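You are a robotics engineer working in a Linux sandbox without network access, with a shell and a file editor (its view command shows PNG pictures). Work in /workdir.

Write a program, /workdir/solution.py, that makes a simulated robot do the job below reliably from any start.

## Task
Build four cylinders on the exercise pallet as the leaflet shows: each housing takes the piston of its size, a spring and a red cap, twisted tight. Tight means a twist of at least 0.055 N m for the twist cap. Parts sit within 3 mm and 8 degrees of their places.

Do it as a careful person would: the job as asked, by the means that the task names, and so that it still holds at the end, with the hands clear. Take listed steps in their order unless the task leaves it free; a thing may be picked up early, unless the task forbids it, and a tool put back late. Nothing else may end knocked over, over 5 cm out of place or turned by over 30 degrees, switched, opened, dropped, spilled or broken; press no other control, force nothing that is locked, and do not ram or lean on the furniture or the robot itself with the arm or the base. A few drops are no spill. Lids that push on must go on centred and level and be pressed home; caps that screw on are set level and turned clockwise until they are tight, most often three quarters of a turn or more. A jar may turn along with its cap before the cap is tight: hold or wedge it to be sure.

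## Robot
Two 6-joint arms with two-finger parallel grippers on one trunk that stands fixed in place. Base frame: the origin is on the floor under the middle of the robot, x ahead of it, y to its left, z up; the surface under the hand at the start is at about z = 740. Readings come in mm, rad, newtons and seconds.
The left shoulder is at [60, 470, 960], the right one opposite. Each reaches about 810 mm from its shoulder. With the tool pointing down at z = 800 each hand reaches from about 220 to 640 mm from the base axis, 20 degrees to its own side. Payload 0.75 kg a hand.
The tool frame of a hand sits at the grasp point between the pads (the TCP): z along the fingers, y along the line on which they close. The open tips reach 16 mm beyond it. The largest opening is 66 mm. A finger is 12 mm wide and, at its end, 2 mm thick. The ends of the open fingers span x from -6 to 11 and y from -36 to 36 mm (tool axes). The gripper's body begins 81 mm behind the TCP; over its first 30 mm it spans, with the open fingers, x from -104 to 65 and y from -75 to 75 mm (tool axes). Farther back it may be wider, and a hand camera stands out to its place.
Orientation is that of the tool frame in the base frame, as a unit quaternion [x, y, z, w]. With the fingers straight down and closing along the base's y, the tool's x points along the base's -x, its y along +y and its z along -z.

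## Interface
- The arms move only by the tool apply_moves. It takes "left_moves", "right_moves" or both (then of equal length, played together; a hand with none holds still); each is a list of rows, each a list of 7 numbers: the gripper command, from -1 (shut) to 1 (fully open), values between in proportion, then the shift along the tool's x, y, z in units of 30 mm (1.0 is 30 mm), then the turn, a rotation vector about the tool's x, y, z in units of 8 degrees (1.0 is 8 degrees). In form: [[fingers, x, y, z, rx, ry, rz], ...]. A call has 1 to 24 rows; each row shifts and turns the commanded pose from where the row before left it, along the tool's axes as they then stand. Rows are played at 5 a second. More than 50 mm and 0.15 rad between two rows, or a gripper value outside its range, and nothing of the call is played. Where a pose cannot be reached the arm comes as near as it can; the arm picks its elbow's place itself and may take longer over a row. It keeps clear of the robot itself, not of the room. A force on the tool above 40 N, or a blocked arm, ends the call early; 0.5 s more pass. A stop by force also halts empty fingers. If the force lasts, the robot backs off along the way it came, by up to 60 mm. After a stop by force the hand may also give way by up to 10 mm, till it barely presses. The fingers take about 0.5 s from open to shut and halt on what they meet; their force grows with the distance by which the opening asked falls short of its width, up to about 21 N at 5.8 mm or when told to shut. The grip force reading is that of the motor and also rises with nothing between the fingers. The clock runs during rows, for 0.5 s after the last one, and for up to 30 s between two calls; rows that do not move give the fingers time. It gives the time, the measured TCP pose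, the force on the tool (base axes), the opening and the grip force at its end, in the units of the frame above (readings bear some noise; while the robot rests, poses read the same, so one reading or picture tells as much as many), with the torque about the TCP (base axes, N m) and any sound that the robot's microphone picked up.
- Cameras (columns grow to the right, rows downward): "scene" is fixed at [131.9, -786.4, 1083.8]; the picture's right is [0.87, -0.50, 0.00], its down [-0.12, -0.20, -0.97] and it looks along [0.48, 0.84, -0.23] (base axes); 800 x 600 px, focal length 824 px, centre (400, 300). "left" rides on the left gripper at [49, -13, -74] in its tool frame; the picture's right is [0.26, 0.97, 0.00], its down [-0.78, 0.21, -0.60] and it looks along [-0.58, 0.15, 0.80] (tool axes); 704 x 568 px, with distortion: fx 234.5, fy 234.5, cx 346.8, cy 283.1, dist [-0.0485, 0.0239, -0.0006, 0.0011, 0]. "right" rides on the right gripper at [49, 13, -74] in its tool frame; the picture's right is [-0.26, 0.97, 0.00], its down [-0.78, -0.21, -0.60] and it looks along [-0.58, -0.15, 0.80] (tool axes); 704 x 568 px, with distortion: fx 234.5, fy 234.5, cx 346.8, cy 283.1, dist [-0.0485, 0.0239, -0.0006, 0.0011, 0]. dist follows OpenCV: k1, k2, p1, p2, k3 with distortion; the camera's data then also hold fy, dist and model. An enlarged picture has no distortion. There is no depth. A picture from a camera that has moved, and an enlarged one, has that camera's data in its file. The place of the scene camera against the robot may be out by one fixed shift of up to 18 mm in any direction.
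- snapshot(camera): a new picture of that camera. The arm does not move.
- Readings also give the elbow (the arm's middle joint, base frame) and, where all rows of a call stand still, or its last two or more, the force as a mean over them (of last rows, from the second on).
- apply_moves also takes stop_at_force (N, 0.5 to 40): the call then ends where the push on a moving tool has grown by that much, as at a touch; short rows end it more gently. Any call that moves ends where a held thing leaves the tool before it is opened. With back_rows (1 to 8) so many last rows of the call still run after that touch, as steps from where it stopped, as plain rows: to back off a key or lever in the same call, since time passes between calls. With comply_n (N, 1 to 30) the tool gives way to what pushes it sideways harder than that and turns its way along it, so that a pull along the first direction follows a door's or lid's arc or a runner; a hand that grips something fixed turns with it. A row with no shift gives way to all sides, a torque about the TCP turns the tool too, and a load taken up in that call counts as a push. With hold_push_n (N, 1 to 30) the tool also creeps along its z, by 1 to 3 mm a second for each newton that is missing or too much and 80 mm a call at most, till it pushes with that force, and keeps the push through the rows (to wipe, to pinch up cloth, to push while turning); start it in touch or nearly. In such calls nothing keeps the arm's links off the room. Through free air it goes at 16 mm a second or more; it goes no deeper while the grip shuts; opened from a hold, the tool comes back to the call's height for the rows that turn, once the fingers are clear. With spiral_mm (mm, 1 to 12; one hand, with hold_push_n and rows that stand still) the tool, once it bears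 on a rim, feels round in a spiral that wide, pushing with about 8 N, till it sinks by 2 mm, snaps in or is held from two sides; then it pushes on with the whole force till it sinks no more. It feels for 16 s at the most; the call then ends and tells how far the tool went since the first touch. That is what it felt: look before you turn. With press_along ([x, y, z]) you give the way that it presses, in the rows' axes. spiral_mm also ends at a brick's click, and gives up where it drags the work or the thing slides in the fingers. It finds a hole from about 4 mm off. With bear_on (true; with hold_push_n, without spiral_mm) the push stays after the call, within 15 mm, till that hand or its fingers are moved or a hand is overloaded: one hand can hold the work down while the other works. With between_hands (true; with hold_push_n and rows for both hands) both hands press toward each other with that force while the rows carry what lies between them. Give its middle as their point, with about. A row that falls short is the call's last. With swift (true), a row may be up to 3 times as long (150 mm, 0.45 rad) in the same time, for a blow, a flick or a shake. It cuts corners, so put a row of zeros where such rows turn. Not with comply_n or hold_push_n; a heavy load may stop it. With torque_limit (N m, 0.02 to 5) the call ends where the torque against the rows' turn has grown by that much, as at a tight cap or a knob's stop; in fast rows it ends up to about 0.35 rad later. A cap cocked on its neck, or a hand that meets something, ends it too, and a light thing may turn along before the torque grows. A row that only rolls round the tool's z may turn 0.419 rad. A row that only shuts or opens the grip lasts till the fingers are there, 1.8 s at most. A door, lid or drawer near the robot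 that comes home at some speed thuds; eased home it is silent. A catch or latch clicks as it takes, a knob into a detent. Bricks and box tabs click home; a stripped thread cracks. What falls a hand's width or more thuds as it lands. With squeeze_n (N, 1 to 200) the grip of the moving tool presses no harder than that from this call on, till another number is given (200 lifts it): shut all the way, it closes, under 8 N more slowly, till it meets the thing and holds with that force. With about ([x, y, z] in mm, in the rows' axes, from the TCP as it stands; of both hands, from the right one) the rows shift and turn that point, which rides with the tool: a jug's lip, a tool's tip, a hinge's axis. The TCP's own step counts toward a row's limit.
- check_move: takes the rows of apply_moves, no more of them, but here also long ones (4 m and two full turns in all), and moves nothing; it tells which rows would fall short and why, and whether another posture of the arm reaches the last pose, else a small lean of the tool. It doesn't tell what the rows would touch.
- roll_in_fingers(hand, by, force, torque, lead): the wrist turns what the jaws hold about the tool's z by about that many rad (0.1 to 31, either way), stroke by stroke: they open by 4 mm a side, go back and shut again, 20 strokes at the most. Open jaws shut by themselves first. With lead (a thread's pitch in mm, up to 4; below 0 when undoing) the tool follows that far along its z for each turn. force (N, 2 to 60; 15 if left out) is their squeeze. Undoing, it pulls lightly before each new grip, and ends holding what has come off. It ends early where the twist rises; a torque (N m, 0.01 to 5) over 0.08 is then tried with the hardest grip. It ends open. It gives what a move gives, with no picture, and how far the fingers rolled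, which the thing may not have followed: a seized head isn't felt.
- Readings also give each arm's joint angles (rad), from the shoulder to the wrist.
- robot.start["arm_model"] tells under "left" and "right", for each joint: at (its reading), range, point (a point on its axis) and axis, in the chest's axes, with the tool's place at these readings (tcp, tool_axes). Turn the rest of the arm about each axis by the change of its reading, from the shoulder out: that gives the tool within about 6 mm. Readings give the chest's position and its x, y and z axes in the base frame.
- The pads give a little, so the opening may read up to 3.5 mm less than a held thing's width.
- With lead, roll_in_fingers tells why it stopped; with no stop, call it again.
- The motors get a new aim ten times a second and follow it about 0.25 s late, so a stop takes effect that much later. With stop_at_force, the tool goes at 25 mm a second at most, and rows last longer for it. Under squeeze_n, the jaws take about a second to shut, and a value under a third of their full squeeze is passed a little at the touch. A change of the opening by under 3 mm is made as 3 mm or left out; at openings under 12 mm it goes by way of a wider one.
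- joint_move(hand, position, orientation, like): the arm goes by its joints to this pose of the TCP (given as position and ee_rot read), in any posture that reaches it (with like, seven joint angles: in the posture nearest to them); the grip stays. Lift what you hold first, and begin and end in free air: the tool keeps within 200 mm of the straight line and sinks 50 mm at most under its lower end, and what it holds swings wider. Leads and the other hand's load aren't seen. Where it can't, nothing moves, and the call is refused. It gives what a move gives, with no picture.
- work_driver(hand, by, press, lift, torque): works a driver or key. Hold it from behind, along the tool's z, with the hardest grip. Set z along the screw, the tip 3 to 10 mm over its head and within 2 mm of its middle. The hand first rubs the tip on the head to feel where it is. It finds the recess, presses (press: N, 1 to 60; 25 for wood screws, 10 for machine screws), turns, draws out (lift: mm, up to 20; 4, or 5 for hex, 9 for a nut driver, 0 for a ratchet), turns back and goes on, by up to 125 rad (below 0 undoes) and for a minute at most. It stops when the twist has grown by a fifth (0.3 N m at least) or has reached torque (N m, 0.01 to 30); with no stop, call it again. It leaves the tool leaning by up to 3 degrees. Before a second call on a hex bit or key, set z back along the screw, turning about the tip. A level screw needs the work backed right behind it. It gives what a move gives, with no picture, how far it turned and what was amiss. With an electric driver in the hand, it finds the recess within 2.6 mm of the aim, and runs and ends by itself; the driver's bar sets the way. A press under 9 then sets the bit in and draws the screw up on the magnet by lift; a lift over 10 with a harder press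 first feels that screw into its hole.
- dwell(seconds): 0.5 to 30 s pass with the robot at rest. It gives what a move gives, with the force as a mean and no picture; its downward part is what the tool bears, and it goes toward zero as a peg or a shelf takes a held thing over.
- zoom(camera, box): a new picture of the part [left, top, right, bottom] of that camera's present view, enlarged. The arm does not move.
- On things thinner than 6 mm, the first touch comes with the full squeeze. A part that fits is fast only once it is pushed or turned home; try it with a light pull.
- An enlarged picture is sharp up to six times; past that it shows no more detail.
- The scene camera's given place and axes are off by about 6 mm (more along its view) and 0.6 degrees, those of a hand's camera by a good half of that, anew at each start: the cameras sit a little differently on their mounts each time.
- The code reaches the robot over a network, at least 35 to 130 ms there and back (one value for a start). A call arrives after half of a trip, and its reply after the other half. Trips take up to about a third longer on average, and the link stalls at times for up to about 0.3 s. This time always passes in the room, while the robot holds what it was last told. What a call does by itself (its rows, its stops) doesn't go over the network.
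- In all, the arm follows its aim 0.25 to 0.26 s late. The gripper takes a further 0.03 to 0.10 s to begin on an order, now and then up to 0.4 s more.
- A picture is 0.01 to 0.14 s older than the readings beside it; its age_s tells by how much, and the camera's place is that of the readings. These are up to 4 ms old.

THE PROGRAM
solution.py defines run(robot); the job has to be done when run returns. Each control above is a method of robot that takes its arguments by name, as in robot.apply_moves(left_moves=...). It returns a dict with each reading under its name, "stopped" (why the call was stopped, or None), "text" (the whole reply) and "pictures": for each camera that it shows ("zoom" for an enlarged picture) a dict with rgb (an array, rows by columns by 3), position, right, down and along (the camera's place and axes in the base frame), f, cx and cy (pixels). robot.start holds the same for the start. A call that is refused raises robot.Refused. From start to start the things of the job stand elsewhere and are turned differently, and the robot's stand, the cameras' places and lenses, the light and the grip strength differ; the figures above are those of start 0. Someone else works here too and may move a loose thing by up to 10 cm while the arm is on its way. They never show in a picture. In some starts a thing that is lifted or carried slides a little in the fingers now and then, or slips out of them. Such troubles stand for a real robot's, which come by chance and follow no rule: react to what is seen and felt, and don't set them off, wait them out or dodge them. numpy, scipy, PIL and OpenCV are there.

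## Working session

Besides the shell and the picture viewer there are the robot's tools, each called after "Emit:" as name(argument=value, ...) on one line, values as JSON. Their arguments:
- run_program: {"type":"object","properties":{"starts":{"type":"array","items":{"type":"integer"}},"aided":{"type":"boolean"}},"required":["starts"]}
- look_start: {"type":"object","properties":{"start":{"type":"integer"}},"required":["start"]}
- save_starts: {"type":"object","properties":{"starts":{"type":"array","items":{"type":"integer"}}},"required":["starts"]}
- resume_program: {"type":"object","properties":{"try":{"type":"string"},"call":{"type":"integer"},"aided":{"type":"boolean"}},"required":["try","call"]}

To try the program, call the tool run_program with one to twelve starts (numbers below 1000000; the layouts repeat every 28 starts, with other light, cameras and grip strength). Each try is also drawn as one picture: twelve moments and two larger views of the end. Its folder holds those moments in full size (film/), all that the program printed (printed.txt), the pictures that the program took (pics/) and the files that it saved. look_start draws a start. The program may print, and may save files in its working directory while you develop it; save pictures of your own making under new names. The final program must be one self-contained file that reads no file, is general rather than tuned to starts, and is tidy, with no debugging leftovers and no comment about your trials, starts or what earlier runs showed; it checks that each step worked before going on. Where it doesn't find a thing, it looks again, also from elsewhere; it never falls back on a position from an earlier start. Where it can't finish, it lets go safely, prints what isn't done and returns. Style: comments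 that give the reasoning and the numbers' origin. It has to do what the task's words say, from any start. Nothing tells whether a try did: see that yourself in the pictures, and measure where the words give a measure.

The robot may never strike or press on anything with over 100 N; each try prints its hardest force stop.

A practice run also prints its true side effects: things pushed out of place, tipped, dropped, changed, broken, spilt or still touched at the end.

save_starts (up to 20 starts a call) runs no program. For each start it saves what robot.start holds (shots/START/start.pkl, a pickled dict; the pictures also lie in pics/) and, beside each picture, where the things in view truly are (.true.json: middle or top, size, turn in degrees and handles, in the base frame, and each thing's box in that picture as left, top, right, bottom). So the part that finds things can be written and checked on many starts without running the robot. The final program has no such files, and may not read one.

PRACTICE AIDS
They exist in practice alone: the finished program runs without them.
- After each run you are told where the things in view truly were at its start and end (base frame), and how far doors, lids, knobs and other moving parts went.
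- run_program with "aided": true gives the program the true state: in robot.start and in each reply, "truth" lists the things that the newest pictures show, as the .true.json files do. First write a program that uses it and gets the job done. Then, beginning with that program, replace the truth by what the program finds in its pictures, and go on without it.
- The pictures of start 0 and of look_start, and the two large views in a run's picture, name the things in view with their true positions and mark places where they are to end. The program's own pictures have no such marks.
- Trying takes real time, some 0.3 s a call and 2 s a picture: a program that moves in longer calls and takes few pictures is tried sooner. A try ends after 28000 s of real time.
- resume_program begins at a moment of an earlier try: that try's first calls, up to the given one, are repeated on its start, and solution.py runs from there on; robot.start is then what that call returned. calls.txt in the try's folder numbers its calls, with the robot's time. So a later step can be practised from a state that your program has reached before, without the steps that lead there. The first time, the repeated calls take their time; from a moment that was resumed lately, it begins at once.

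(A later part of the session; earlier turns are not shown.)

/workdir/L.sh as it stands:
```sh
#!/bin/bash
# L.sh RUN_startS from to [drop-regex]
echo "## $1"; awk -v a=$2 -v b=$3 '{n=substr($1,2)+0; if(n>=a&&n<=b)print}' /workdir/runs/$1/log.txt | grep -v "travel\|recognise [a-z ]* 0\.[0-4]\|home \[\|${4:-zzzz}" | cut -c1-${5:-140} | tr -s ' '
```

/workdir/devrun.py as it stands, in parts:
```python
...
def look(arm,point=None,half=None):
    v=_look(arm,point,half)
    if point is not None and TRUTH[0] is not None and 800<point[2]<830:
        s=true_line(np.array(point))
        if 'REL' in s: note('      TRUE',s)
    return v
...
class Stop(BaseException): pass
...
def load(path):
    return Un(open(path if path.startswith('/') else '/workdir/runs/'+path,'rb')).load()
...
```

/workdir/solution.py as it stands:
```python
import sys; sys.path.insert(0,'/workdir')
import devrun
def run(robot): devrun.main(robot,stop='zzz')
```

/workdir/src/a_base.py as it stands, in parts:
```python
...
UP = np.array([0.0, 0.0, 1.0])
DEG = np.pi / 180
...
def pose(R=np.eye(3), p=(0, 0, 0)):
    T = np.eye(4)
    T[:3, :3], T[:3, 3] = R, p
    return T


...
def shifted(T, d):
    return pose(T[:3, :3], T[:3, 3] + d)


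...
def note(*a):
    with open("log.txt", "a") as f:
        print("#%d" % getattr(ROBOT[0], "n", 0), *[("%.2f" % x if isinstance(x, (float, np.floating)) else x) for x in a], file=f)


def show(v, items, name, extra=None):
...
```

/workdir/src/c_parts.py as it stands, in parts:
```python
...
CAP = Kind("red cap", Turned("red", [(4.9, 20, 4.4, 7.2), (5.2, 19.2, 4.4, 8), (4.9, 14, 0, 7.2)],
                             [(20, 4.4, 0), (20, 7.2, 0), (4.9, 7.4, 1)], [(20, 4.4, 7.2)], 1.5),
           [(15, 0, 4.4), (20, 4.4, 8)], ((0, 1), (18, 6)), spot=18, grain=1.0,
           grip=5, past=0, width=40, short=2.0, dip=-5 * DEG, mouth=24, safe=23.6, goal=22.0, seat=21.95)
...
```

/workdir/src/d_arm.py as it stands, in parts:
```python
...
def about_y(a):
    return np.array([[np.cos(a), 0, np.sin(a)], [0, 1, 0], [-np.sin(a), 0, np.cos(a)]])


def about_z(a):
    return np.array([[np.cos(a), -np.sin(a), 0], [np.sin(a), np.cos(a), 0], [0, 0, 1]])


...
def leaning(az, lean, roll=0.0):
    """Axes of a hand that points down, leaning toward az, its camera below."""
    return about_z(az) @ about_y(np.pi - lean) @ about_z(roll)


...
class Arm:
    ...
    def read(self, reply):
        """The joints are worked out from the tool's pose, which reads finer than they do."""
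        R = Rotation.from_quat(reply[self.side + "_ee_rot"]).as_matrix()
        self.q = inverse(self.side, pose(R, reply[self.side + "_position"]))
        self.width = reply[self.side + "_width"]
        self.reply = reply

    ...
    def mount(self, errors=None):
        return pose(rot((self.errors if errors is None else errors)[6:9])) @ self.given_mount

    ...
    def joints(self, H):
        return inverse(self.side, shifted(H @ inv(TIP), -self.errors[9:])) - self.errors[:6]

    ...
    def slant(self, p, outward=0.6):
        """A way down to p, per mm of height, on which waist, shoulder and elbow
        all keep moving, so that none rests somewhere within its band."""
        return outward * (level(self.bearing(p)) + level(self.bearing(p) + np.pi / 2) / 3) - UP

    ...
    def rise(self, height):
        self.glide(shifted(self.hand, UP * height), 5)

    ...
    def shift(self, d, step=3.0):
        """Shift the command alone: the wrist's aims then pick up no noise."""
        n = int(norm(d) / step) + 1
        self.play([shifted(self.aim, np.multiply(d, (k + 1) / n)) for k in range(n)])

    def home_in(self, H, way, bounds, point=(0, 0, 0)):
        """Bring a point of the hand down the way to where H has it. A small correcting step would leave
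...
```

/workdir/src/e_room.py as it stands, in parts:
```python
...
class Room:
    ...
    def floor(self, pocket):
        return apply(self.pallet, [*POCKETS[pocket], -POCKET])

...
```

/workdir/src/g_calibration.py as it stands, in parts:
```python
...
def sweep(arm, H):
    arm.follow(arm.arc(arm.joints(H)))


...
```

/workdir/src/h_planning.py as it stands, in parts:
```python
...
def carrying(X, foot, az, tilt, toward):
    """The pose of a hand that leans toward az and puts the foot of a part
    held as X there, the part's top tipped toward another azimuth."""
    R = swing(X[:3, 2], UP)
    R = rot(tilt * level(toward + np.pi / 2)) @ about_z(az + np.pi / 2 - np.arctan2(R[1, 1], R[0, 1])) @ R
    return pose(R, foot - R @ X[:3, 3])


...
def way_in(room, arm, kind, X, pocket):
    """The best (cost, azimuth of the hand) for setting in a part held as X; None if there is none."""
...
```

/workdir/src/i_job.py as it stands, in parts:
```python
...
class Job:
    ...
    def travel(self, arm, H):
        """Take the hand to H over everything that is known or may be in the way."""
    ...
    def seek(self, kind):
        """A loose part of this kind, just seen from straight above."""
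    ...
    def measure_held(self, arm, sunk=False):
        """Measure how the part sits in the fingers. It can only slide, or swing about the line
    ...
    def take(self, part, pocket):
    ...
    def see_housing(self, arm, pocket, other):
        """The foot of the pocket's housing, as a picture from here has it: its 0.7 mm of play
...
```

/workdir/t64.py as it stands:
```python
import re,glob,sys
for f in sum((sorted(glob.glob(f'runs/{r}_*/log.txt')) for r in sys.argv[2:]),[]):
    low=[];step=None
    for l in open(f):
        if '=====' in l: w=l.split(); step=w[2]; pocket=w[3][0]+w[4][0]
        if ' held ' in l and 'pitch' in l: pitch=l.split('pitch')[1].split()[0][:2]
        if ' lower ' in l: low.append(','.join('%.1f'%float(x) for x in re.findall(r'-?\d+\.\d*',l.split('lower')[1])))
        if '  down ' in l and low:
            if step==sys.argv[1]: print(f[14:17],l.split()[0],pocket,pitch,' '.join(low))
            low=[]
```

```bash
cd /workdir; python3 t64.py 3 051 | cut -c1-250 | awk '{printf "%s\n",$0}' | head -60
```

```text
225 #459 fl 41 -1.8,-0.4,27.9,0.0 -1.2,-0.4,26.2,0.3 -1.0,-0.2,23.2,-0.7 -0.4,-0.3,22.9,0.2 0.5,-0.1,23.2,1.5 1.3,-0.1,23.1,1.7
225 #519 fr 34 -1.4,-1.1,26.8,0.0 -0.0,-1.2,26.4,1.6 0.0,-1.1,24.6,1.8 1.3,-0.4,24.5,2.0 1.3,0.4,22.5,2.0
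225 #598 nl 26 -0.8,-0.2,27.9,0.0 0.1,0.0,26.0,0.1 0.3,-0.2,24.0,0.1 1.0,-0.2,24.1,2.2 0.8,-0.1,22.9,3.0 1.7,0.1,22.7,3.1
225 #626 nl 25 -2.4,-0.0,28.5,0.0 -1.4,-0.0,26.9,0.4 0.1,0.2,26.6,2.1 0.7,0.5,25.3,2.8 0.8,0.5,25.3,3.1 1.0,0.6,24.8,2.9 1.6,0.6,22.3,2.4
225 #683 nr 26 -2.3,-0.2,27.9,0.0 -1.4,-0.1,27.5,1.6 0.5,0.0,27.6,3.6 1.4,0.1,27.0,5.0
225 #696 nr 33 -2.3,-0.4,26.6,0.0 -1.3,-0.0,25.7,1.1 -0.3,0.2,24.8,2.2 0.9,0.4,24.5,2.2 1.8,0.6,23.6,1.6 1.7,0.3,22.9,2.6
230 #576 fl 43 -2.1,-1.0,27.0,0.0 -1.7,-0.3,26.0,1.0 -1.6,0.1,23.9,0.9 1.6,0.4,23.7,2.6 2.4,0.3,24.1,4.7 2.6,0.4,24.5,7.1
230 #588 fl 45 -2.8,-0.6,27.2,0.0 -2.0,-0.4,26.9,1.7 -1.9,-0.4,26.9,3.7 -0.6,-0.2,25.2,4.0 0.8,0.3,25.9,5.0 3.0,1.0,27.0,8.1
230 #617 fl 23 -2.3,0.4,27.4,0.0 -1.9,0.4,27.0,1.6 -1.3,0.6,25.6,2.2 -0.7,0.4,25.6,4.2 0.3,0.5,24.5,5.1
230 #629 fl 24 -2.1,-0.8,27.2,0.0 -1.8,-0.5,26.2,1.0 -1.2,-0.4,26.2,3.0 -0.2,0.2,24.0,2.8 1.2,0.1,22.9,2.0
230 #689 fr 32 -1.4,-0.7,28.2,0.0 -1.4,-0.5,26.4,0.2 -0.7,-0.5,26.1,1.9 -0.7,0.4,23.6,1.4 1.3,0.5,23.4,1.5 1.7,0.5,23.5,3.0
230 #746 nl 26 -2.0,-0.8,28.7,0.0 -2.4,-1.0,26.3,-0.4 -1.6,-0.8,26.4,1.7 -0.7,-0.1,23.0,0.3 0.8,-0.2,23.2,1.5 1.1,0.0,23.2,1.8
230 #775 nl 28 -2.7,-0.1,27.8,0.0 -2.5,-0.1,25.3,-0.5 -0.5,-0.3,24.9,1.2 -0.5,0.0,22.6,0.9 0.3,0.1,22.6,1.9 2.1,0.0,23.4,3.0
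230 #832 nr 26 -2.3,-0.9,27.7,0.0 -1.3,-0.9,26.6,0.9 -0.8,0.4,23.5,-0.2 -0.3,0.5,23.0,0.8 0.7,0.4,22.8,1.6 1.4,0.3,22.0,1.1
231 #610 fl 23 -1.2,-1.1,26.9,0.0 -1.4,0.2,25.8,0.9 -0.7,0.2,24.2,1.3 -0.4,0.1,21.9,1.0
231 #669 fr 44 -2.6,-0.1,27.6,0.0 -2.0,-0.2,27.0,1.4 -1.5,-0.0,24.2,0.6 0.6,0.5,23.9,2.4 1.0,0.5,24.1,2.8 1.7,0.5,24.3,3.3 3.3,0.8,24.8,5.8
231 #685 fr 45 -1.2,-1.3,28.5,0.0 -1.4,-0.1,26.1,-0.4 0.2,-0.2,26.4,1.8 0.5,-0.2,26.4,3.9 1.4,0.2,26.2,5.7
231 #698 fr 42 -2.1,-0.9,27.7,0.0 -1.9,-0.2,25.9,0.1 -1.8,-0.2,24.9,1.2 0.8,-0.3,25.2,3.5 1.5,-0.4,25.2,3.8 2.2,-0.5,25.4,6.0
231 #725 fr 29 -1.2,0.3,27.3,0.0 -1.1,0.2,27.0,1.7 -1.4,0.3,26.4,3.1 0.4,0.2,26.5,5.2
231 #737 fr 33 -2.6,-0.6,28.1,0.0 -2.1,-0.6,25.1,-0.9 -1.8,-0.7,25.1,1.1 -1.0,-0.9,23.4,1.4 0.2,-1.0,22.9,1.2 1.0,-1.3,22.2,1.5
231 #792 nl 29 -1.3,-0.0,27.9,0.0 -1.1,-0.1,25.6,-0.3 -1.2,0.1,22.5,-1.4 -0.3,0.1,21.6,-1.3
231 #848 nr 22 -2.4,0.1,28.0,0.0 -0.9,0.1,26.8,0.7 -0.6,0.2,24.9,0.8 0.0,0.0,23.8,1.8 1.0,0.1,23.3,1.6
231 #875 nr 26 -1.9,-0.2,28.7,0.0 -1.6,-0.2,27.1,0.4 -1.3,-0.2,26.2,1.5 -0.2,-0.0,25.1,2.4 0.4,-0.3,24.9,2.5 2.0,-0.4,25.3,3.2 2.1,-0.5,25.4,5.3
231 #888 nr 31 -1.9,-1.1,28.0,0.0 -1.5,-0.9,25.7,-0.3 -1.2,-0.5,23.9,-0.1 0.8,-0.6,23.6,1.4 1.4,-0.6,23.2,1.4 2.1,-0.7,22.8,2.2
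232 #513 fl 23 -1.3,0.0,26.9,0.0 -1.1,0.1,26.9,2.0 -0.8,0.1,26.0,3.1 0.4,0.1,25.4,4.5 0.9,0.1,22.4,1.8 2.2,0.1,22.4,2.1
232 #571 fr 41 -2.5,-0.6,27.9,0.0 -2.1,0.2,27.3,1.4 -1.9,0.3,26.8,2.9 -0.8,0.4,25.0,3.0 -0.3,0.4,23.4,1.8 1.6,0.5,23.9,2.6 2.4,0.5,24.1,4.7 3.1,0.4,24.6,7.1
232 #587 fr 43 -1.5,-1.2,28.7,0.0 -1.4,-0.3,26.2,-0.5 -1.3,-0.5,25.6,0.9 -0.6,-0.5,25.4,2.7 2.0,-0.6,25.4,3.0 4.4,-0.4,25.2,4.9 4.9,-0.4,25.1,6.8
232 #600 fr 46 -2.7,-0.2,28.3,0.0 -2.2,-0.4,27.4,1.1 -1.9,-0.1,25.3,1.0 -0.4,0.0,25.1,2.8 1.1,0.2,26.1,4.1 1.5,0.2,26.4,6.4
232 #634 fr 29 -2.2,-1.3,28.8,0.0 -2.5,-0.9,27.2,0.4 -0.9,-0.7,27.3,2.4 -0.1,-0.6,27.1,4.2 1.6,-0.3,26.6,5.8
232 #646 fr 35 -0.9,-0.3,28.2,0.0 -1.4,-0.3,27.1,0.9 -0.4,-0.1,26.0,1.8 -0.2,-0.2,24.2,2.0 1.7,0.1,22.9,1.0 2.4,0.1,22.6,1.7
232 #706 nl 29 -1.2,0.1,27.7,0.0 -1.5,-0.1,26.7,1.0 -1.0,-0.1,24.1,0.4 -0.6,0.0,23.3,1.6 1.2,0.8,22.7,1.3 1.9,1.1,22.5,2.1
232 #765 nr 24 -1.3,-0.1,26.6,0.0 -0.6,-0.1,26.4,1.8 0.4,0.2,25.8,3.2 -0.1,-0.1,22.8,2.2 1.1,0.1,22.7,2.4
238 #531 fl 23 -1.8,-1.0,27.2,0.0 -1.8,-0.8,27.2,2.0 -1.9,-0.5,25.8,2.6 -1.0,-0.5,25.0,3.8 1.4,0.3,22.0,1.1
238 #595 fr 34 -1.5,0.0,27.7,0.0 -1.6,0.0,26.3,0.6 -1.0,0.0,25.2,1.5 -0.3,0.1,23.4,0.0 -0.3,0.1,23.4,1.4 1.2,0.3,22.9,1.2 1.7,0.3,22.7,2.0
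238 #650 nl 25 -2.6,-1.0,26.8,0.0 -2.2,-0.9,26.7,1.9 -1.2,-0.6,26.5,3.8 -0.6,-0.6,26.2,5.5
238 #662 nl 26 -0.9,-0.5,27.1,0.0 -0.4,-0.4,27.2,2.1 -0.0,-0.7,26.3,3.2 0.1,-0.5,24.4,3.3 0.4,0.4,23.0,2.2 1.5,0.6,22.9,2.4
238 #749 nr 24 -3.4,-1.2,27.5,0.0 -2.3,-1.2,26.4,0.9 -0.8,-1.3,26.5,3.0 -0.1,-1.3,26.2,4.7 1.2,-0.9,23.5,4.0
238 #763 nr 20 -1.9,-0.6,27.8,0.0 -1.9,0.2,26.4,0.7 -1.2,0.2,26.3,2.5 0.0,0.2,25.7,3.9 0.8,0.3,25.3,5.5
238 #774 nr 24 -2.2,-0.8,27.9,0.0 -1.8,-0.1,24.8,-1.1 -0.5,-0.2,24.1,0.2 1.0,-0.3,23.1,1.2 1.1,-0.2,23.0,2.1
240 #585 fl 16 -1.0,-0.1,26.9,0.0 -0.5,-0.1,27.0,2.0 -0.3,-0.3,25.6,2.7 0.2,-0.3,22.6,1.7 0.8,-0.2,21.7,1.1
240 #643 fr 36 -2.2,0.3,27.8,0.0 -2.4,0.4,26.3,0.4 -1.9,0.5,26.3,2.5 -1.5,0.2,25.4,3.5 0.4,0.4,23.4,1.9 1.3,0.2,23.4,2.2
240 #701 nl 25 -3.2,-1.2,27.9,0.0 -2.2,-0.8,26.0,0.2 -1.7,-0.7,26.0,2.1 -1.5,0.2,22.8,1.0 -0.3,0.6,22.4,1.5
240 #762 nr 25 -3.0,-0.5,27.9,0.0 -1.9,-0.3,26.6,0.7 -1.4,-0.3,26.4,2.4 -0.5,0.3,23.2,1.2 0.2,0.3,23.0,2.2 1.1,0.7,22.1,1.6
243 #496 fl 20 -0.8,-0.2,28.1,0.0 -0.8,-0.2,26.2,0.1 -0.9,-0.3,23.8,-0.3 0.5,-0.1,22.4,0.1 0.6,-0.1,22.4,1.1 0.6,-0.0,22.2,1.9
243 #559 fr 35 -2.2,-0.8,26.9,0.0 -1.1,-0.8,26.5,1.5 -0.0,-0.4,25.8,2.9 0.4,-0.2,25.6,4.6 2.1,0.1,25.6,5.0 3.1,0.4,25.6,6.9
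243 #572 fr 38 -2.8,-0.3,27.2,0.0 -1.5,-0.2,25.4,0.2 -1.5,-0.2,24.6,1.4 -0.9,-0.2,24.1,1.2 0.8,-0.3,24.1,3.2 2.5,0.2,25.0,4.4 2.6,0.3,25.1,6.5
243 #583 fr 40 -1.3,-0.6,28.1,0.0 -1.3,-0.4,27.2,1.1 -0.5,-0.3,27.0,2.9 0.3,-0.3,27.5,5.4
243 #593 fr 42 -1.9,0.1,27.7,0.0 -1.1,0.4,27.2,1.5 -0.0,0.5,27.3,3.5 0.7,0.5,27.8,6.0
243 #624 fr 30 -1.5,-1.2,28.3,0.0 -1.6,-1.2,27.5,1.2 -0.4,-1.0,27.4,3.1 0.1,0.2,27.1,4.8 0.6,1.7,27.1,6.8
243 #641 fr 39 -0.6,-1.8,30.2,0.0 -0.6,-1.7,30.1,1.9 -0.0,-1.5,29.4,3.2 1.0,-1.3,28.9,4.7 1.7,-1.3,28.2,5.9
243 #655 fr 40 -1.1,-0.6,28.3,0.0 0.5,-0.5,28.4,2.2 0.7,-0.5,28.4,4.2 0.5,0.2,24.4,2.1 1.3,-0.0,25.0,3.0 1.6,-0.0,25.1,5.1
243 #671 fr 44 -1.7,-0.5,28.1,0.0 -1.6,-0.5,26.0,-0.1 -1.3,0.2,25.1,1.1 -0.5,0.3,25.0,2.9 1.5,-0.3,25.8,4.1 2.8,-0.5,26.8,7.1
247 #491 fl 41 -1.2,-0.0,27.5,0.0 -1.0,-0.0,25.9,0.4 -0.6,0.1,23.8,0.3 0.1,0.2,23.5,1.8 1.9,-0.1,23.5,2.1
247 #502 fl 41 -1.5,-1.3,28.4,0.0 -1.3,-1.1,26.9,0.5 -0.7,-0.7,25.7,1.3 -0.6,-0.7,25.6,3.2 -0.1,-0.5,25.5,5.1
247 #513 fl 42 -1.8,-0.5,28.7,0.0 -0.7,-0.1,27.2,0.5 -0.7,-0.1,26.0,1.3 -0.5,-0.1,25.9,3.2 -0.0,-0.0,25.7,5.0
247 #524 fl 46 -1.8,-0.5,27.5,0.0 -1.6,-0.0,26.4,0.9 -0.4,-0.2,24.9,1.4 1.2,-0.0,25.9,2.7 1.8,-0.1,26.2,5.0
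247 #557 fl 21 -2.2,0.1,28.3,0.0 -2.1,0.2,28.1,1.8 -1.9,0.4,25.9,1.6 -1.2,0.4,25.5,3.2 0.2,0.2,22.1,0.1
247 #615 fr 34 -1.7,-0.2,26.9,0.0 -1.6,-0.1,26.7,1.8 -1.4,-0.0,26.6,3.7 -0.2,0.5,23.1,2.2 1.2,0.7,22.4,1.8
247 #670 nl 25 -2.1,-0.9,27.4,0.0 -2.2,-0.5,26.6,1.2 -0.8,-0.4,26.6,3.2 -0.2,0.1,24.7,3.3 1.2,0.3,22.9,1.8
247 #695 nl 30 -2.6,-0.4,27.7,0.0 -2.4,-0.5,25.5,-0.2 -1.5,-0.2,24.9,1.2 -1.0,-0.0,24.9,3.2 0.4,-0.0,24.1,2.6 1.1,0.0,23.5,2.4
```

```bash
cd /workdir; ./L.sh 051_start243 545 672 "lower\|watch\|recog" 120 | cut -c1-120; ls runs/051_start243 | grep "x0[56].*jpg" | tr '\n' ' ' | cut -c1-1200
```

```text
## 051_start243
#545 shut miss [ 0.2 -0.6 0.2] w 38.20
#548 held 0.68 slid [-0.5 -0.1 -0.2] swung 1.45 pitch 34.68 w 38.20 y 0.06
#549 housing 0.63 [ 0.5 -0.9 0.1] n 305
#559 held 0.69 slid [ 0.1 -0. 0. ] swung 0.91 pitch 35.59 w 38.20 y 0.06
#559 down [ 3. 0.4 25.5] spare -1.89 tilt [-4.6 0.3]
#562 held 0.69 slid [-0. 0.1 -0.2] swung 0.40 pitch 35.89 w 38.20 y 0.11
#563 housing 0.61 [-0.5 0.2 -0.2] n 275
#572 held 0.65 slid [ 0.3 -0.1 -0.6] swung 2.26 pitch 38.07 w 38.20 y 0.05
#572 down [ 2. 0.2 25.4] spare -1.79 tilt [-3.4 0.7]
#575 held 0.68 slid [0.3 0.2 0.2] swung 1.99 pitch 39.72 w 38.20 y 0.13
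#576 housing 0.32 [-1.1 0.1 3.2] n 290
#583 held 0.61 slid [-0.2 -0.2 -0.1] swung 0.84 pitch 40.03 w 38.20 y -0.01
#583 down [ 0.4 -0.5 27.8] spare -4.17 tilt [-5.5 0.4]
#586 held 0.67 slid [ 0.2 0.1 -0.2] swung 1.53 pitch 41.51 w 38.20 y 0.03
#587 housing 0.26 [-0.7 -0.3 2.9] n 306
#593 held 0.63 slid [0.4 0.2 0.2] swung 1.56 pitch 42.95 w 38.20 y 0.15
#593 down [ 0.5 0.7 27.3] spare -3.73 tilt [-4.1 -0.6]
#596 held 0.66 slid [-0.1 -0. 0.2] swung 0.65 pitch 43.56 w 38.20 y 0.10
#602 set down 0.89 tilt 6.55
#607 grasp right cost 3.00 lean 30.00 pitch 30.00 way [ 0.1 0.6 -1. ] span 40 open 56
#613 shut miss [ 1.4 -0.2 0.2] w 38.20
#616 held 0.70 slid [ 0. -0. -0.] swung 0.55 pitch 30.17 w 38.20 y 0.04
#617 housing 0.28 [ 3.3 1.2 -1.4] n 268
#624 held 0.77 slid [ 0.3 0.1 -0.6] swung 0.36 pitch 30.52 w 38.20 y 0.12
#624 down [ 0. 1.8 27.4] spare -3.78 tilt [-5. -0.2]
#627 held 0.68 slid [-0.2 -0.1 0.4] swung 0.13 pitch 30.39 w 38.20 y 0.07
#628 housing 0.24 [-4.8 -4.7 8.3] n 215
#641 held 0.64 slid [ 1. 0.2 -0.6] swung 8.74 pitch 39.12 w 38.20 y 0.21
#641 down [ 0.5 -1.2 28.1] spare -4.50 tilt [ 3. -0.3]
#644 held 0.64 slid [ 0.1 0. -0.2] swung 0.51 pitch 39.62 w 38.20 y 0.21
#645 housing 0.28 [-2.4 -1. 2.4] n 300
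#655 held 0.60 slid [ 0.4 0.4 -1.1] swung 0.95 pitch 40.47 w 38.20 y 0.53
#655 down [ 0.6 0.3 25.6] spare -2.04 tilt [-4.9 -0.5]
#658 held 0.65 slid [-0.4 -0.5 0.7] swung 1.16 pitch 40.72 w 38.20 y 0.09
#659 housing 0.67 [ 0.2 0.4 -0.2] n 344
#671 held 0.59 slid [ 1. 0.6 -1.2] swung 3.72 pitch 44.32 w 38.20 y 0.57
#671 down [ 1.3 0. 27. ] spare -3.37 tilt [-2.2 -1. ]
x0501_seated.jpg x0512_seated.jpg x0522_seated.jpg x0532_seated.jpg x0535_scan.jpg x0536_rec.jpg x0538_watch.jpg x0544_watch.jpg x0548_held.jpg x0549_housing.jpg x0559_held.jpg x0562_held.jpg x0563_housing.jpg x0572_held.jpg x0575_held.jpg x0576_housing.jpg x0583_held.jpg x0586_held.jpg x0587_housing.jpg x0593_held.jpg x0596_held.jpg x0606_scan.jpg x0607_rec.jpg x0609_watch.jpg x0612_watch.jpg x0616_held.jpg x0617_housing.jpg x0624_held.jpg x0627_held.jpg x0628_housing.jpg x0641_held.jpg x0644_held.jpg x0645_housing.jpg x0655_held.jpg x0658_held.jpg x0659_housing.jpg x0671_held.jpg x0674_held.jpg x0684_scan.jpg x0685_rec.jpg x0686_rec.jpg x0688_watch.jpg x0692_watch.jpg x0696_held.jpg x0697_housing.jpg 
```

```bash
cd /workdir; python3 - <<'EOF'
import cv2,numpy as np
fs=['0549_housing','0559_held','0576_housing','0583_held','0617_housing','0641_held']
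ims=[]
for f in fs:
    im=cv2.imread('runs/051_start243/x'+f+'.jpg'); im=(255*(im/255.)**.7).astype(np.uint8); im=cv2.resize(im,(528,426),interpolation=cv2.INTER_AREA); cv2.putText(im,f,(5,18),0,.6,(255,255,255),2); ims.append(im)
cv2.imwrite('v/m.png',np.vstack([np.hstack(ims[:3]),np.hstack(ims[3:])]))
EOF
```

```text
(no output)
```

View /workdir/v/m.png

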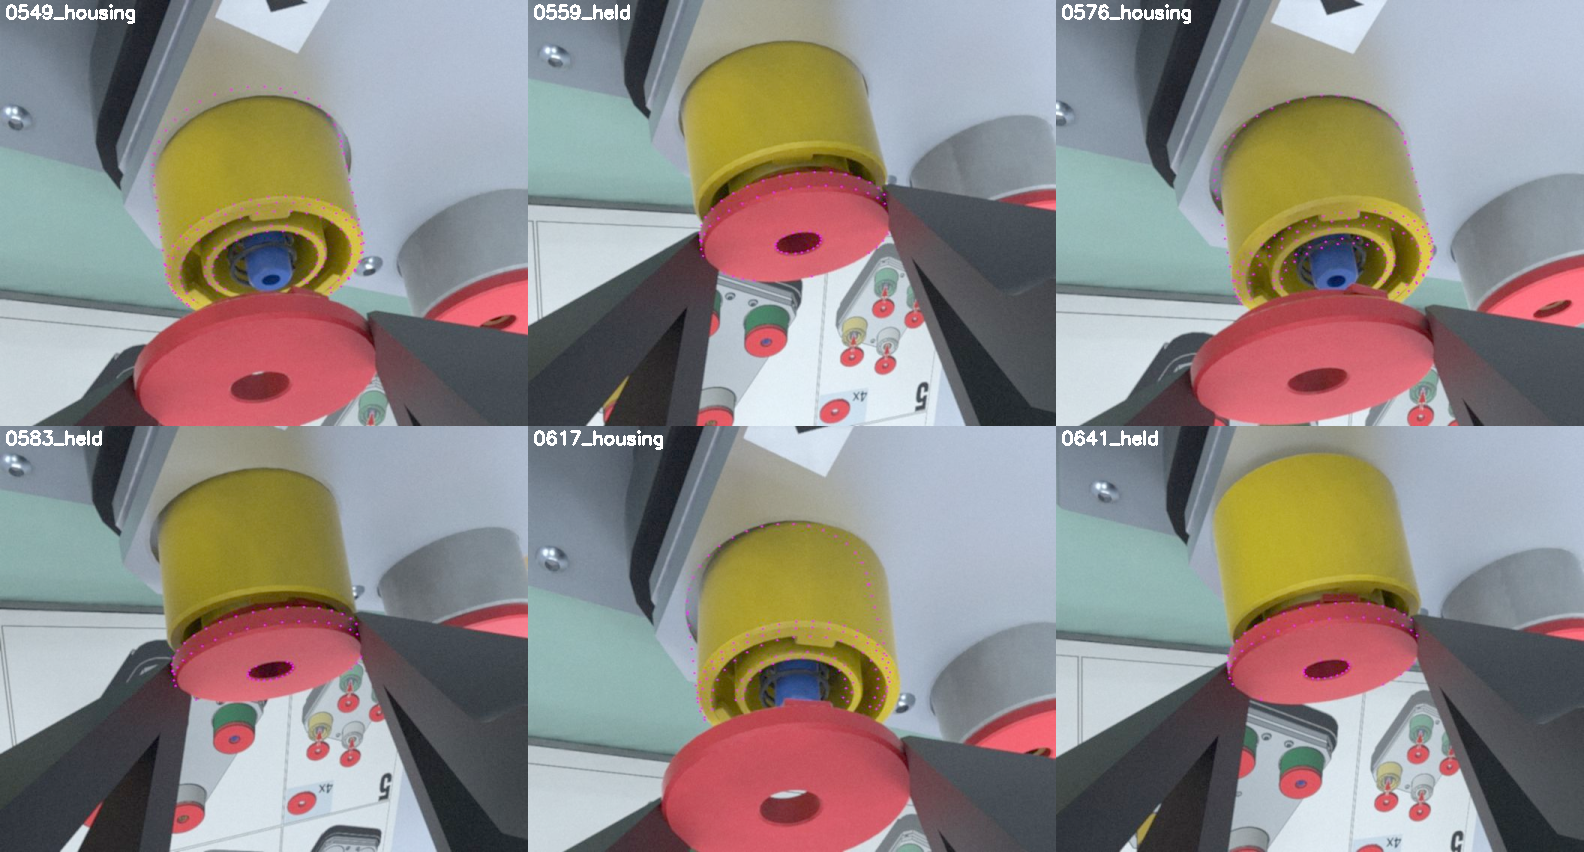

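```bash
cd /workdir; for f in runs/0[0-4]*/log.txt; do n=$(grep -c "red cap" $f); [ $n -gt 0 ] && grep -q "seated? red cap" $f && echo $f $(grep -c "seated? red cap" $f); done; grep -n "CAP = " -A4 src_bak_*/c_parts.py old*/*.py 2>/dev/null | grep dip | head; ls; python3 t64.py 3 03? 04? | cut -c1-200 | head -24
```

```text
runs/044_start17/log.txt 4
src_bak_044/c_parts.py-82-           grip=5, past=0, width=40, mouth=25, seat=21.95, sink=0.8, dip=5 * DEG)
src_bak_049/c_parts.py-88-           grip=5, past=0, width=40, short=2.0, dip=-5 * DEG, mouth=24, safe=23.6, goal=22.0, seat=21.95)
src_bak_050/c_parts.py-87-           grip=5, past=0, width=40, short=2.0, dip=-5 * DEG, mouth=24, safe=23.6, goal=22.0, seat=21.95)
L.sh
__pycache__
bench.py
bench2.py
build.py
cal.py
crop.py
dev.py
devrun.py
dv.py
e1.py
e2.py
e3.py
e45.py
e47.py
e48.py
ed.py
exp.py
final.py
go.sh
kin_t.py
lg.sh
lst.py
montage.py
off.pkl
old
ov.py
pics
runs
shots
sm.sh
solution.py
src
src_bak_044
src_bak_049
src_bak_050
st.py
start0
t1.py
t10.py
t11.py
t12.py
t13.py
t14.py
t15.py
t16.py
t17.py
t18.py
t19.py
t2.py
t20.py
t21.py
t22.py
t3.py
t30.py
t31.py
t32.py
t33.py
t34.py
t35.py
t4.py
t40.py
t41.py
t44.py
t49.py
t5.py
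t50.py
t6.py
t60.py
t61.py
t62.py
t63.py
t64.py
t65.py
t66.py
t67.py
t68.py
t7.py
t70.py
t71.py
t8.py
t9.py
v
vis.py
vt.py
17/ #602 fl 18 -0.9,0.4,27.6,0.0 -1.1,0.5,26.1,0.5 -1.0,0.5,26.0,2.4 0.2,0.4,23.7,2.1 1.1,0.6,21.5,0.2
17/ #650 fr 34 -2.0,-0.8,26.8,0.0 -1.9,-0.2,26.2,1.4 -1.3,0.2,24.7,1.9 1.5,0.2,24.6,2.1
17/ #684 fr 23 -1.7,0.1,27.4,0.0 -1.0,-0.0,25.7,0.3 -0.7,0.1,25.6,2.2 0.9,0.0,22.7,-0.4 1.0,0.0,22.7,0.6 1.3,-0.6,21.9,0.8
17/ #734 nl 35 -1.6,-0.9,27.6,0.0 -1.3,-0.8,26.5,0.9 -0.8,-0.8,26.1,2.5 -1.3,0.2,23.8,2.2 0.4,0.6,23.3,2.0 1.7,0.7,23.3,2.3
17/ #780 nr 25 -2.7,-0.5,27.4,0.0 -2.5,-0.5,26.5,1.1 -2.0,-0.5,26.0,2.6 -1.1,-0.5,25.3,3.9 0.1,-0.1,24.7,3.6 1.2,0.7,21.8,1.0
```

```bash
cd /workdir; grep "=====" runs/051_start225/log.txt | tail -6; cat > x1.py <<'EOF'
from devrun import *
def work(job):
    LIMIT[0]=10**6
    pocket='near right'; job.room.tried=[]
    job.take(job.seek(CAP),pocket); arm=job.arm; room=job.room
    # underside
    H=pose(leaning(np.pi/2,75*DEG),[400,-60,950]); job.travel(arm,shifted(arm.hand,UP*100)); sweep(arm,H)
    o=job.arms[0]; p=arm.load.middle
    R=leaning(-np.pi/2,80*DEG); G=pose(R,p-R@(o.mount()[:3,3]+170*about_y(-22*DEG)[:,2]))
    note('look',o.joints(G),G[:3,3])
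    try:
        sweep(o,G); v=o.look(p,30); show(v,[],'under'); sweep(o,o.home)
    except Mishap as e: note(e)
    sweep(arm,arm.home)
    kind=CAP; floor0=room.floor(pocket); az=way_in(room,arm,kind,arm.held.pose,pocket)[1]
    way,bearing=arm.slant(floor0),arm.bearing(floor0); axes=about_z(bearing)
    job.travel(arm,carrying(arm.held.pose,floor0+UP*28-22*way,az,0,bearing)); job.measure_held(arm); floor=job.see_housing(arm,pocket,arm.load)
    for x,y in [(-4,0),(-3,0),(-2,0),(-1.3,0),(4,0),(3,0),(2,0),(1.3,0),(0,2),(0,-2),(0,1),(0,-1),(-.6,0),(.6,0),(0,0)]:
        H=carrying(arm.held.pose,floor+axes@[x,y,27.5],az,0,bearing)
        arm.home_in(H,way,(.6,.6,1.2),arm.held.pose[:3,3]); lag=arm.lag; tr=[]
        for _ in range(9):
            arm.shift(axes@[.15,0,-1.5]); f=(arm.load.pose[:3,3]-floor)@axes; tr.append('%.1f/%.1f'%(f[2],arm.lag-lag))
            if arm.lag-lag>4.5 or f[2]<21.5: break
        job.measure_held(arm); f=(arm.load.pose[:3,3]-floor)@axes
        note('PROBE',x,y,f,'tilt',arm.load.pose[:2,2]@axes[:2,:2]/DEG,' '.join(tr))
        arm.rise(16); job.measure_held(arm)
    raise Stop()
EOF
printf "import sys; sys.path.insert(0,'/workdir')\nimport devrun,x1\ndef run(robot): devrun.main(robot,resume='051_start225/ck_3_near_right.pkl',work=x1.work)\n" > solution.py; python3 -c "import x1"
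```

```text
#404 ===== 2 near right t 568 real 908
#436 ===== 3 far left t 611 real 973
#496 ===== 3 far right t 699 real 1119
#574 ===== 3 near left t 817 real 1315
#661 ===== 3 near right t 934 real 1458
#733 ===== end t 1034 real 1598
```

Emit:
resume_program(try="051_start225", call=661)

```text
start 225: the program ran to its end; ended at 960 s after 14 calls; force stops 0; side effects: none; picture: runs/052_start225/film.png
truly, at the start (base frame, mm): narrow housing middle [635.0, 418.0, 760.0], turned 81.0 degrees; narrow piston middle [485.0, 358.0, 760.0], turned 154.0 degrees; piston spring middle [504.0, -177.0, 756.0], turned -130.0 degrees; wide housing middle [483.0, 230.0, 760.0], turned -176.0 degrees; wide piston middle [677.0, 251.0, 755.0], turned 124.0 degrees; piston spring middle [553.0, -330.0, 756.0], turned -79.0 degrees; wide housing middle [542.0, 342.0, 760.0], turned -61.0 degrees; wide piston middle [612.0, 284.0, 760.0], turned -90.0 degrees; piston spring middle [498.0, -277.0, 756.0], turned 136.0 degrees; wide housing middle [629.0, 190.0, 760.0], turned 35.0 degrees; piston spring middle [483.0, -233.0, 756.0], turned -29.0 degrees; twist cap middle [602.0, -132.0, 762.0], turned -88.0 degrees; twist cap middle [604.0, -201.0, 762.0], turned -63.0 degrees; twist cap middle [606.0, -271.0, 762.0], turned -38.0 degrees; twist cap middle [608.0, -341.0, 762.0], turned -13.0 degrees; exercise pallet middle [520.0, 35.0, 772.0], turned -90.0 degrees
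truly, at the end (base frame, mm): narrow housing middle [575.0, 68.0, 801.0], turned 10.0 degrees; narrow piston middle [575.0, 68.0, 804.0], turned -132.0 degrees; wide housing middle [575.0, 0.0, 801.0], turned -105.0 degrees; wide piston middle [465.0, 70.0, 804.0], turned 58.0 degrees; piston spring middle [466.0, 3.0, 804.0], turned -47.0 degrees; wide housing middle [465.0, 2.0, 801.0], turned -97.0 degrees; wide piston middle [575.0, 0.0, 804.0], turned 133.0 degrees; piston spring middle [466.0, 70.0, 804.0], turned 112.0 degrees; wide housing middle [464.0, 70.0, 801.0], turned -6.0 degrees; wide piston middle [465.0, 3.0, 804.0], turned -105.0 degrees; piston spring middle [576.0, 0.0, 804.0], turned -99.0 degrees; twist cap middle [575.0, 0.0, 814.0], turned -159.0 degrees; twist cap middle [575.0, 68.0, 814.0], turned -163.0 degrees; twist cap middle [464.0, 70.0, 814.0], turned -62.0 degrees; twist cap middle [345.0, 228.0, 751.0], turned -73.0 degrees; exercise pallet middle [521.0, 35.0, 772.0], turned -90.0 degrees
rkdir/src/d_arm.py", line 145, in halted
    raise Mishap(self.reply["stopped"])
d_arm.Mishap: stopped in row 19 (right hand): the held thing left the tool; the commanded pose is now the measured one

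calls 675 real 829
```

```bash
cd /workdir; tail -22 runs/052_start225/log.txt | grep -v "File\|^  " | cut -c1-160 | head -12; python3 - <<'EOF'
s=open('x1.py').read(); i=s.index('    # underside'); j=s.index('    kind=CAP'); open('x1.py','w').write(s[:i]+s[j:])
EOF
```

```text
d_arm.Mishap: stopped in row 19 (right hand): the held thing left the tool; the commanded pose is now the measured one

#675 snapshot 1 rows 0 time 1.07
#675 apply_moves 10 rows 90 time 17.05
#675 zoom 3 rows 0 time 2.30
#675 cpu 2.51
```

Emit:
resume_program(try="051_start225", call=661)

```text
start 225: the program ran to its end; ended at 1202 s after 215 calls; force stops 0; side effects: cy cap is still touched; picture: runs/053_start225/film.png
truly, at the start (base frame, mm): narrow housing middle [635.0, 418.0, 760.0], turned 81.0 degrees; narrow piston middle [485.0, 358.0, 760.0], turned 154.0 degrees; piston spring middle [504.0, -177.0, 756.0], turned -130.0 degrees; wide housing middle [483.0, 230.0, 760.0], turned -176.0 degrees; wide piston middle [677.0, 251.0, 755.0], turned 124.0 degrees; piston spring middle [553.0, -330.0, 756.0], turned -79.0 degrees; wide housing middle [542.0, 342.0, 760.0], turned -61.0 degrees; wide piston middle [612.0, 284.0, 760.0], turned -90.0 degrees; piston spring middle [498.0, -277.0, 756.0], turned 136.0 degrees; wide housing middle [629.0, 190.0, 760.0], turned 35.0 degrees; piston spring middle [483.0, -233.0, 756.0], turned -29.0 degrees; twist cap middle [602.0, -132.0, 762.0], turned -88.0 degrees; twist cap middle [604.0, -201.0, 762.0], turned -63.0 degrees; twist cap middle [606.0, -271.0, 762.0], turned -38.0 degrees; twist cap middle [608.0, -341.0, 762.0], turned -13.0 degrees; exercise pallet middle [520.0, 35.0, 772.0],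 turned -90.0 degrees
truly, at the end (base frame, mm): narrow housing middle [575.0, 68.0, 801.0], turned 10.0 degrees; narrow piston middle [575.0, 68.0, 804.0], turned -132.0 degrees; wide housing middle [575.0, 0.0, 801.0], turned -105.0 degrees; wide piston middle [465.0, 70.0, 804.0], turned 58.0 degrees; piston spring middle [470.0, 5.0, 825.0], turned -42.0 degrees; wide housing middle [470.0, 4.0, 822.0], turned -92.0 degrees; wide housing middle [464.0, 70.0, 801.0], turned -6.0 degrees; wide piston middle [470.0, 4.0, 825.0], turned -101.0 degrees; twist cap middle [575.0, 0.0, 814.0], turned -159.0 degrees; twist cap middle [575.0, 68.0, 814.0], turned -163.0 degrees; twist cap middle [464.0, 70.0, 814.0], turned -62.0 degrees; twist cap middle [470.0, 4.0, 835.0], turned 16.0 degrees; exercise pallet middle [520.0, 35.0, 772.0], turned -90.0 degrees; pallet fixture middle [520.0, 35.0, 755.0], turned -90.0 degrees; cap board middle [560.0, -236.0, 753.0], turned -88.0 degrees; hose plug middle [498.0, 492.0, 746.0], turned 90.0 degrees
stop
calls 876 real 370
```

```bash
cd /workdir; grep "PROBE\|SOUND\|housing 0" runs/053_start225/log.txt | cut -c1-170 | tr -s ' '; grep "travel\|look\|shut\|STOP" runs/052_start225/log.txt | cut -c1-150
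```

```text
#676 housing 0.66 [1.1 1.1 0.2] n 230
#690 PROBE -4 0 [-0.5 0.3 22.1] tilt [-0.2 0.2] 27.7/2.0 26.1/1.9 25.2/2.5 24.7/3.5 23.1/3.4 22.1/3.9 22.0/5.3
#702 PROBE -3 0 [-0.4 0.8 26.4] tilt [-1.6 -0.1] 26.9/1.2 26.0/1.8 26.5/3.7 26.4/5.1
#716 PROBE -2 0 [ 0.7 0.4 26.1] tilt [ 1. -0.3] 27.0/1.1 27.0/2.6 25.7/2.8 25.6/4.2 26.0/6.1
#730 PROBE -1.30 0 [ 0.9 0.1 22.6] tilt [1.6 0.8] 26.7/-0.0 25.6/0.4 25.5/1.9 22.0/-0.1 22.2/1.6 22.4/3.2 22.2/4.5 22.5/6.3
#743 PROBE 4 0 [ 7.5 0.4 26.2] tilt [-2.4 0.1] 26.9/0.6 26.1/1.3 26.0/2.7 26.0/4.2 26.2/6.0
#753 PROBE 3 0 [ 4.9 -0.7 26.1] tilt [-0.9 0.2] 27.0/1.8 26.1/2.4 26.1/3.9 26.1/5.4
#767 PROBE 2 0 [ 3.9 -0.2 26. ] tilt [-1.9 0.3] 26.1/1.1 26.1/2.6 26.0/4.0 26.0/5.5
#782 PROBE 1.30 0 [ 4.7 0. 25.9] tilt [-1.5 0.2] 25.9/0.3 25.8/1.7 25.9/3.2 25.9/4.7
#794 PROBE 0 2 [ 3.6 2.6 25.9] tilt [-1. 0.] 27.2/0.8 27.1/2.2 25.9/2.5 25.9/4.0 25.9/5.6
#804 PROBE 0 -2 [ 2.6 -2.8 26.1] tilt [-0.5 0.3] 26.2/1.1 26.1/2.5 26.2/4.1 26.1/5.6
#819 PROBE 0 1 [ 3.4 2.7 26.3] tilt [-2.7 -0.3] 26.3/1.5 26.2/2.9 26.2/4.4 26.2/5.9
#830 PROBE 0 -1 [ 3. -0.9 26. ] tilt [-1. 0.1] 26.2/-0.2 26.3/1.4 26.0/2.6 26.0/4.1 26.0/5.6
#845 PROBE -0.60 0 [ 3. 1.3 26.2] tilt [-6.3 -0. ] 27.7/1.7 26.3/1.8 26.2/3.2 26.2/4.7
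#859 PROBE 0.60 0 [ 2.7 -0.2 26. ] tilt [-1.5 -0.1] 27.1/0.2 26.9/1.4 26.1/2.1 26.0/3.5 26.0/5.0
#874 PROBE 0 0 [ 4.2 -0.3 25.7] tilt [-1.4 0.4] 27.0/1.5 27.0/3.0 25.7/3.2 25.7/4.7
#661   travel left [330. 329. 900.] lift 0 rows 15 q [-0.5 -0.   2.1  0.   1.1 -0.5]
#662   travel right [ 598.2 -356.6  911. ] lift 0 rows 11 q [ 0.2  0.6  1.1 -0.   1.2  0. ]
#665   travel right [ 594.6 -340.6  804.9] lift 0 rows 6 q [ 0.2  0.6  1.5 -0.   0.7  0. ]
#672   shut miss [1.3 0.  0.2] w 38.40
#673   travel right [ 611.5 -336.   899.1] lift 0 rows 5 q [ 0.2  0.5  1.3 -0.   0.9  0. ]
#675 STOPPED stopped in row 19 (right hand): the held thing left the tool; the commanded pose is now the measured one
    H=pose(leaning(np.pi/2,75*DEG),[400,-60,950]); job.travel(arm,shifted(arm.hand,UP*100)); sweep(arm,H)
```

```bash
cd /workdir; cat > mk.py <<'EOF'
import cv2,numpy as np,sys,glob
ims=[]; W=int(sys.argv[1]); C=1600//W
for a in sys.argv[2:]:
    r,n=a.split(':'); f=glob.glob('runs/%s*/x%04d_*.jpg'%(r,int(n)))[0]
    im=cv2.imread(f); im=(255*(im/255.)**.7).astype(np.uint8); im=cv2.resize(im,(W,W*568//704),interpolation=cv2.INTER_AREA); cv2.putText(im,r[-3:]+f.split('/')[-1][1:-4],(5,18),0,.55,(255,255,255),2); ims.append(im)
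while len(ims)%C and len(ims)>C: ims.append(0*ims[0])
cv2.imwrite('v/m.png',np.vstack([np.hstack(ims[i:i+C]) for i in range(0,len(ims),C)]))
EOF
python3 mk.py 400 051_start247:491 051_start247:502 051_start247:524 051_start230:576 051_start230:588 051_start230:617 051_start231:669 051_start231:725 051_start238:650 051_start238:763 051_start247:673 051_start225:683
```

```text
(no output)
```

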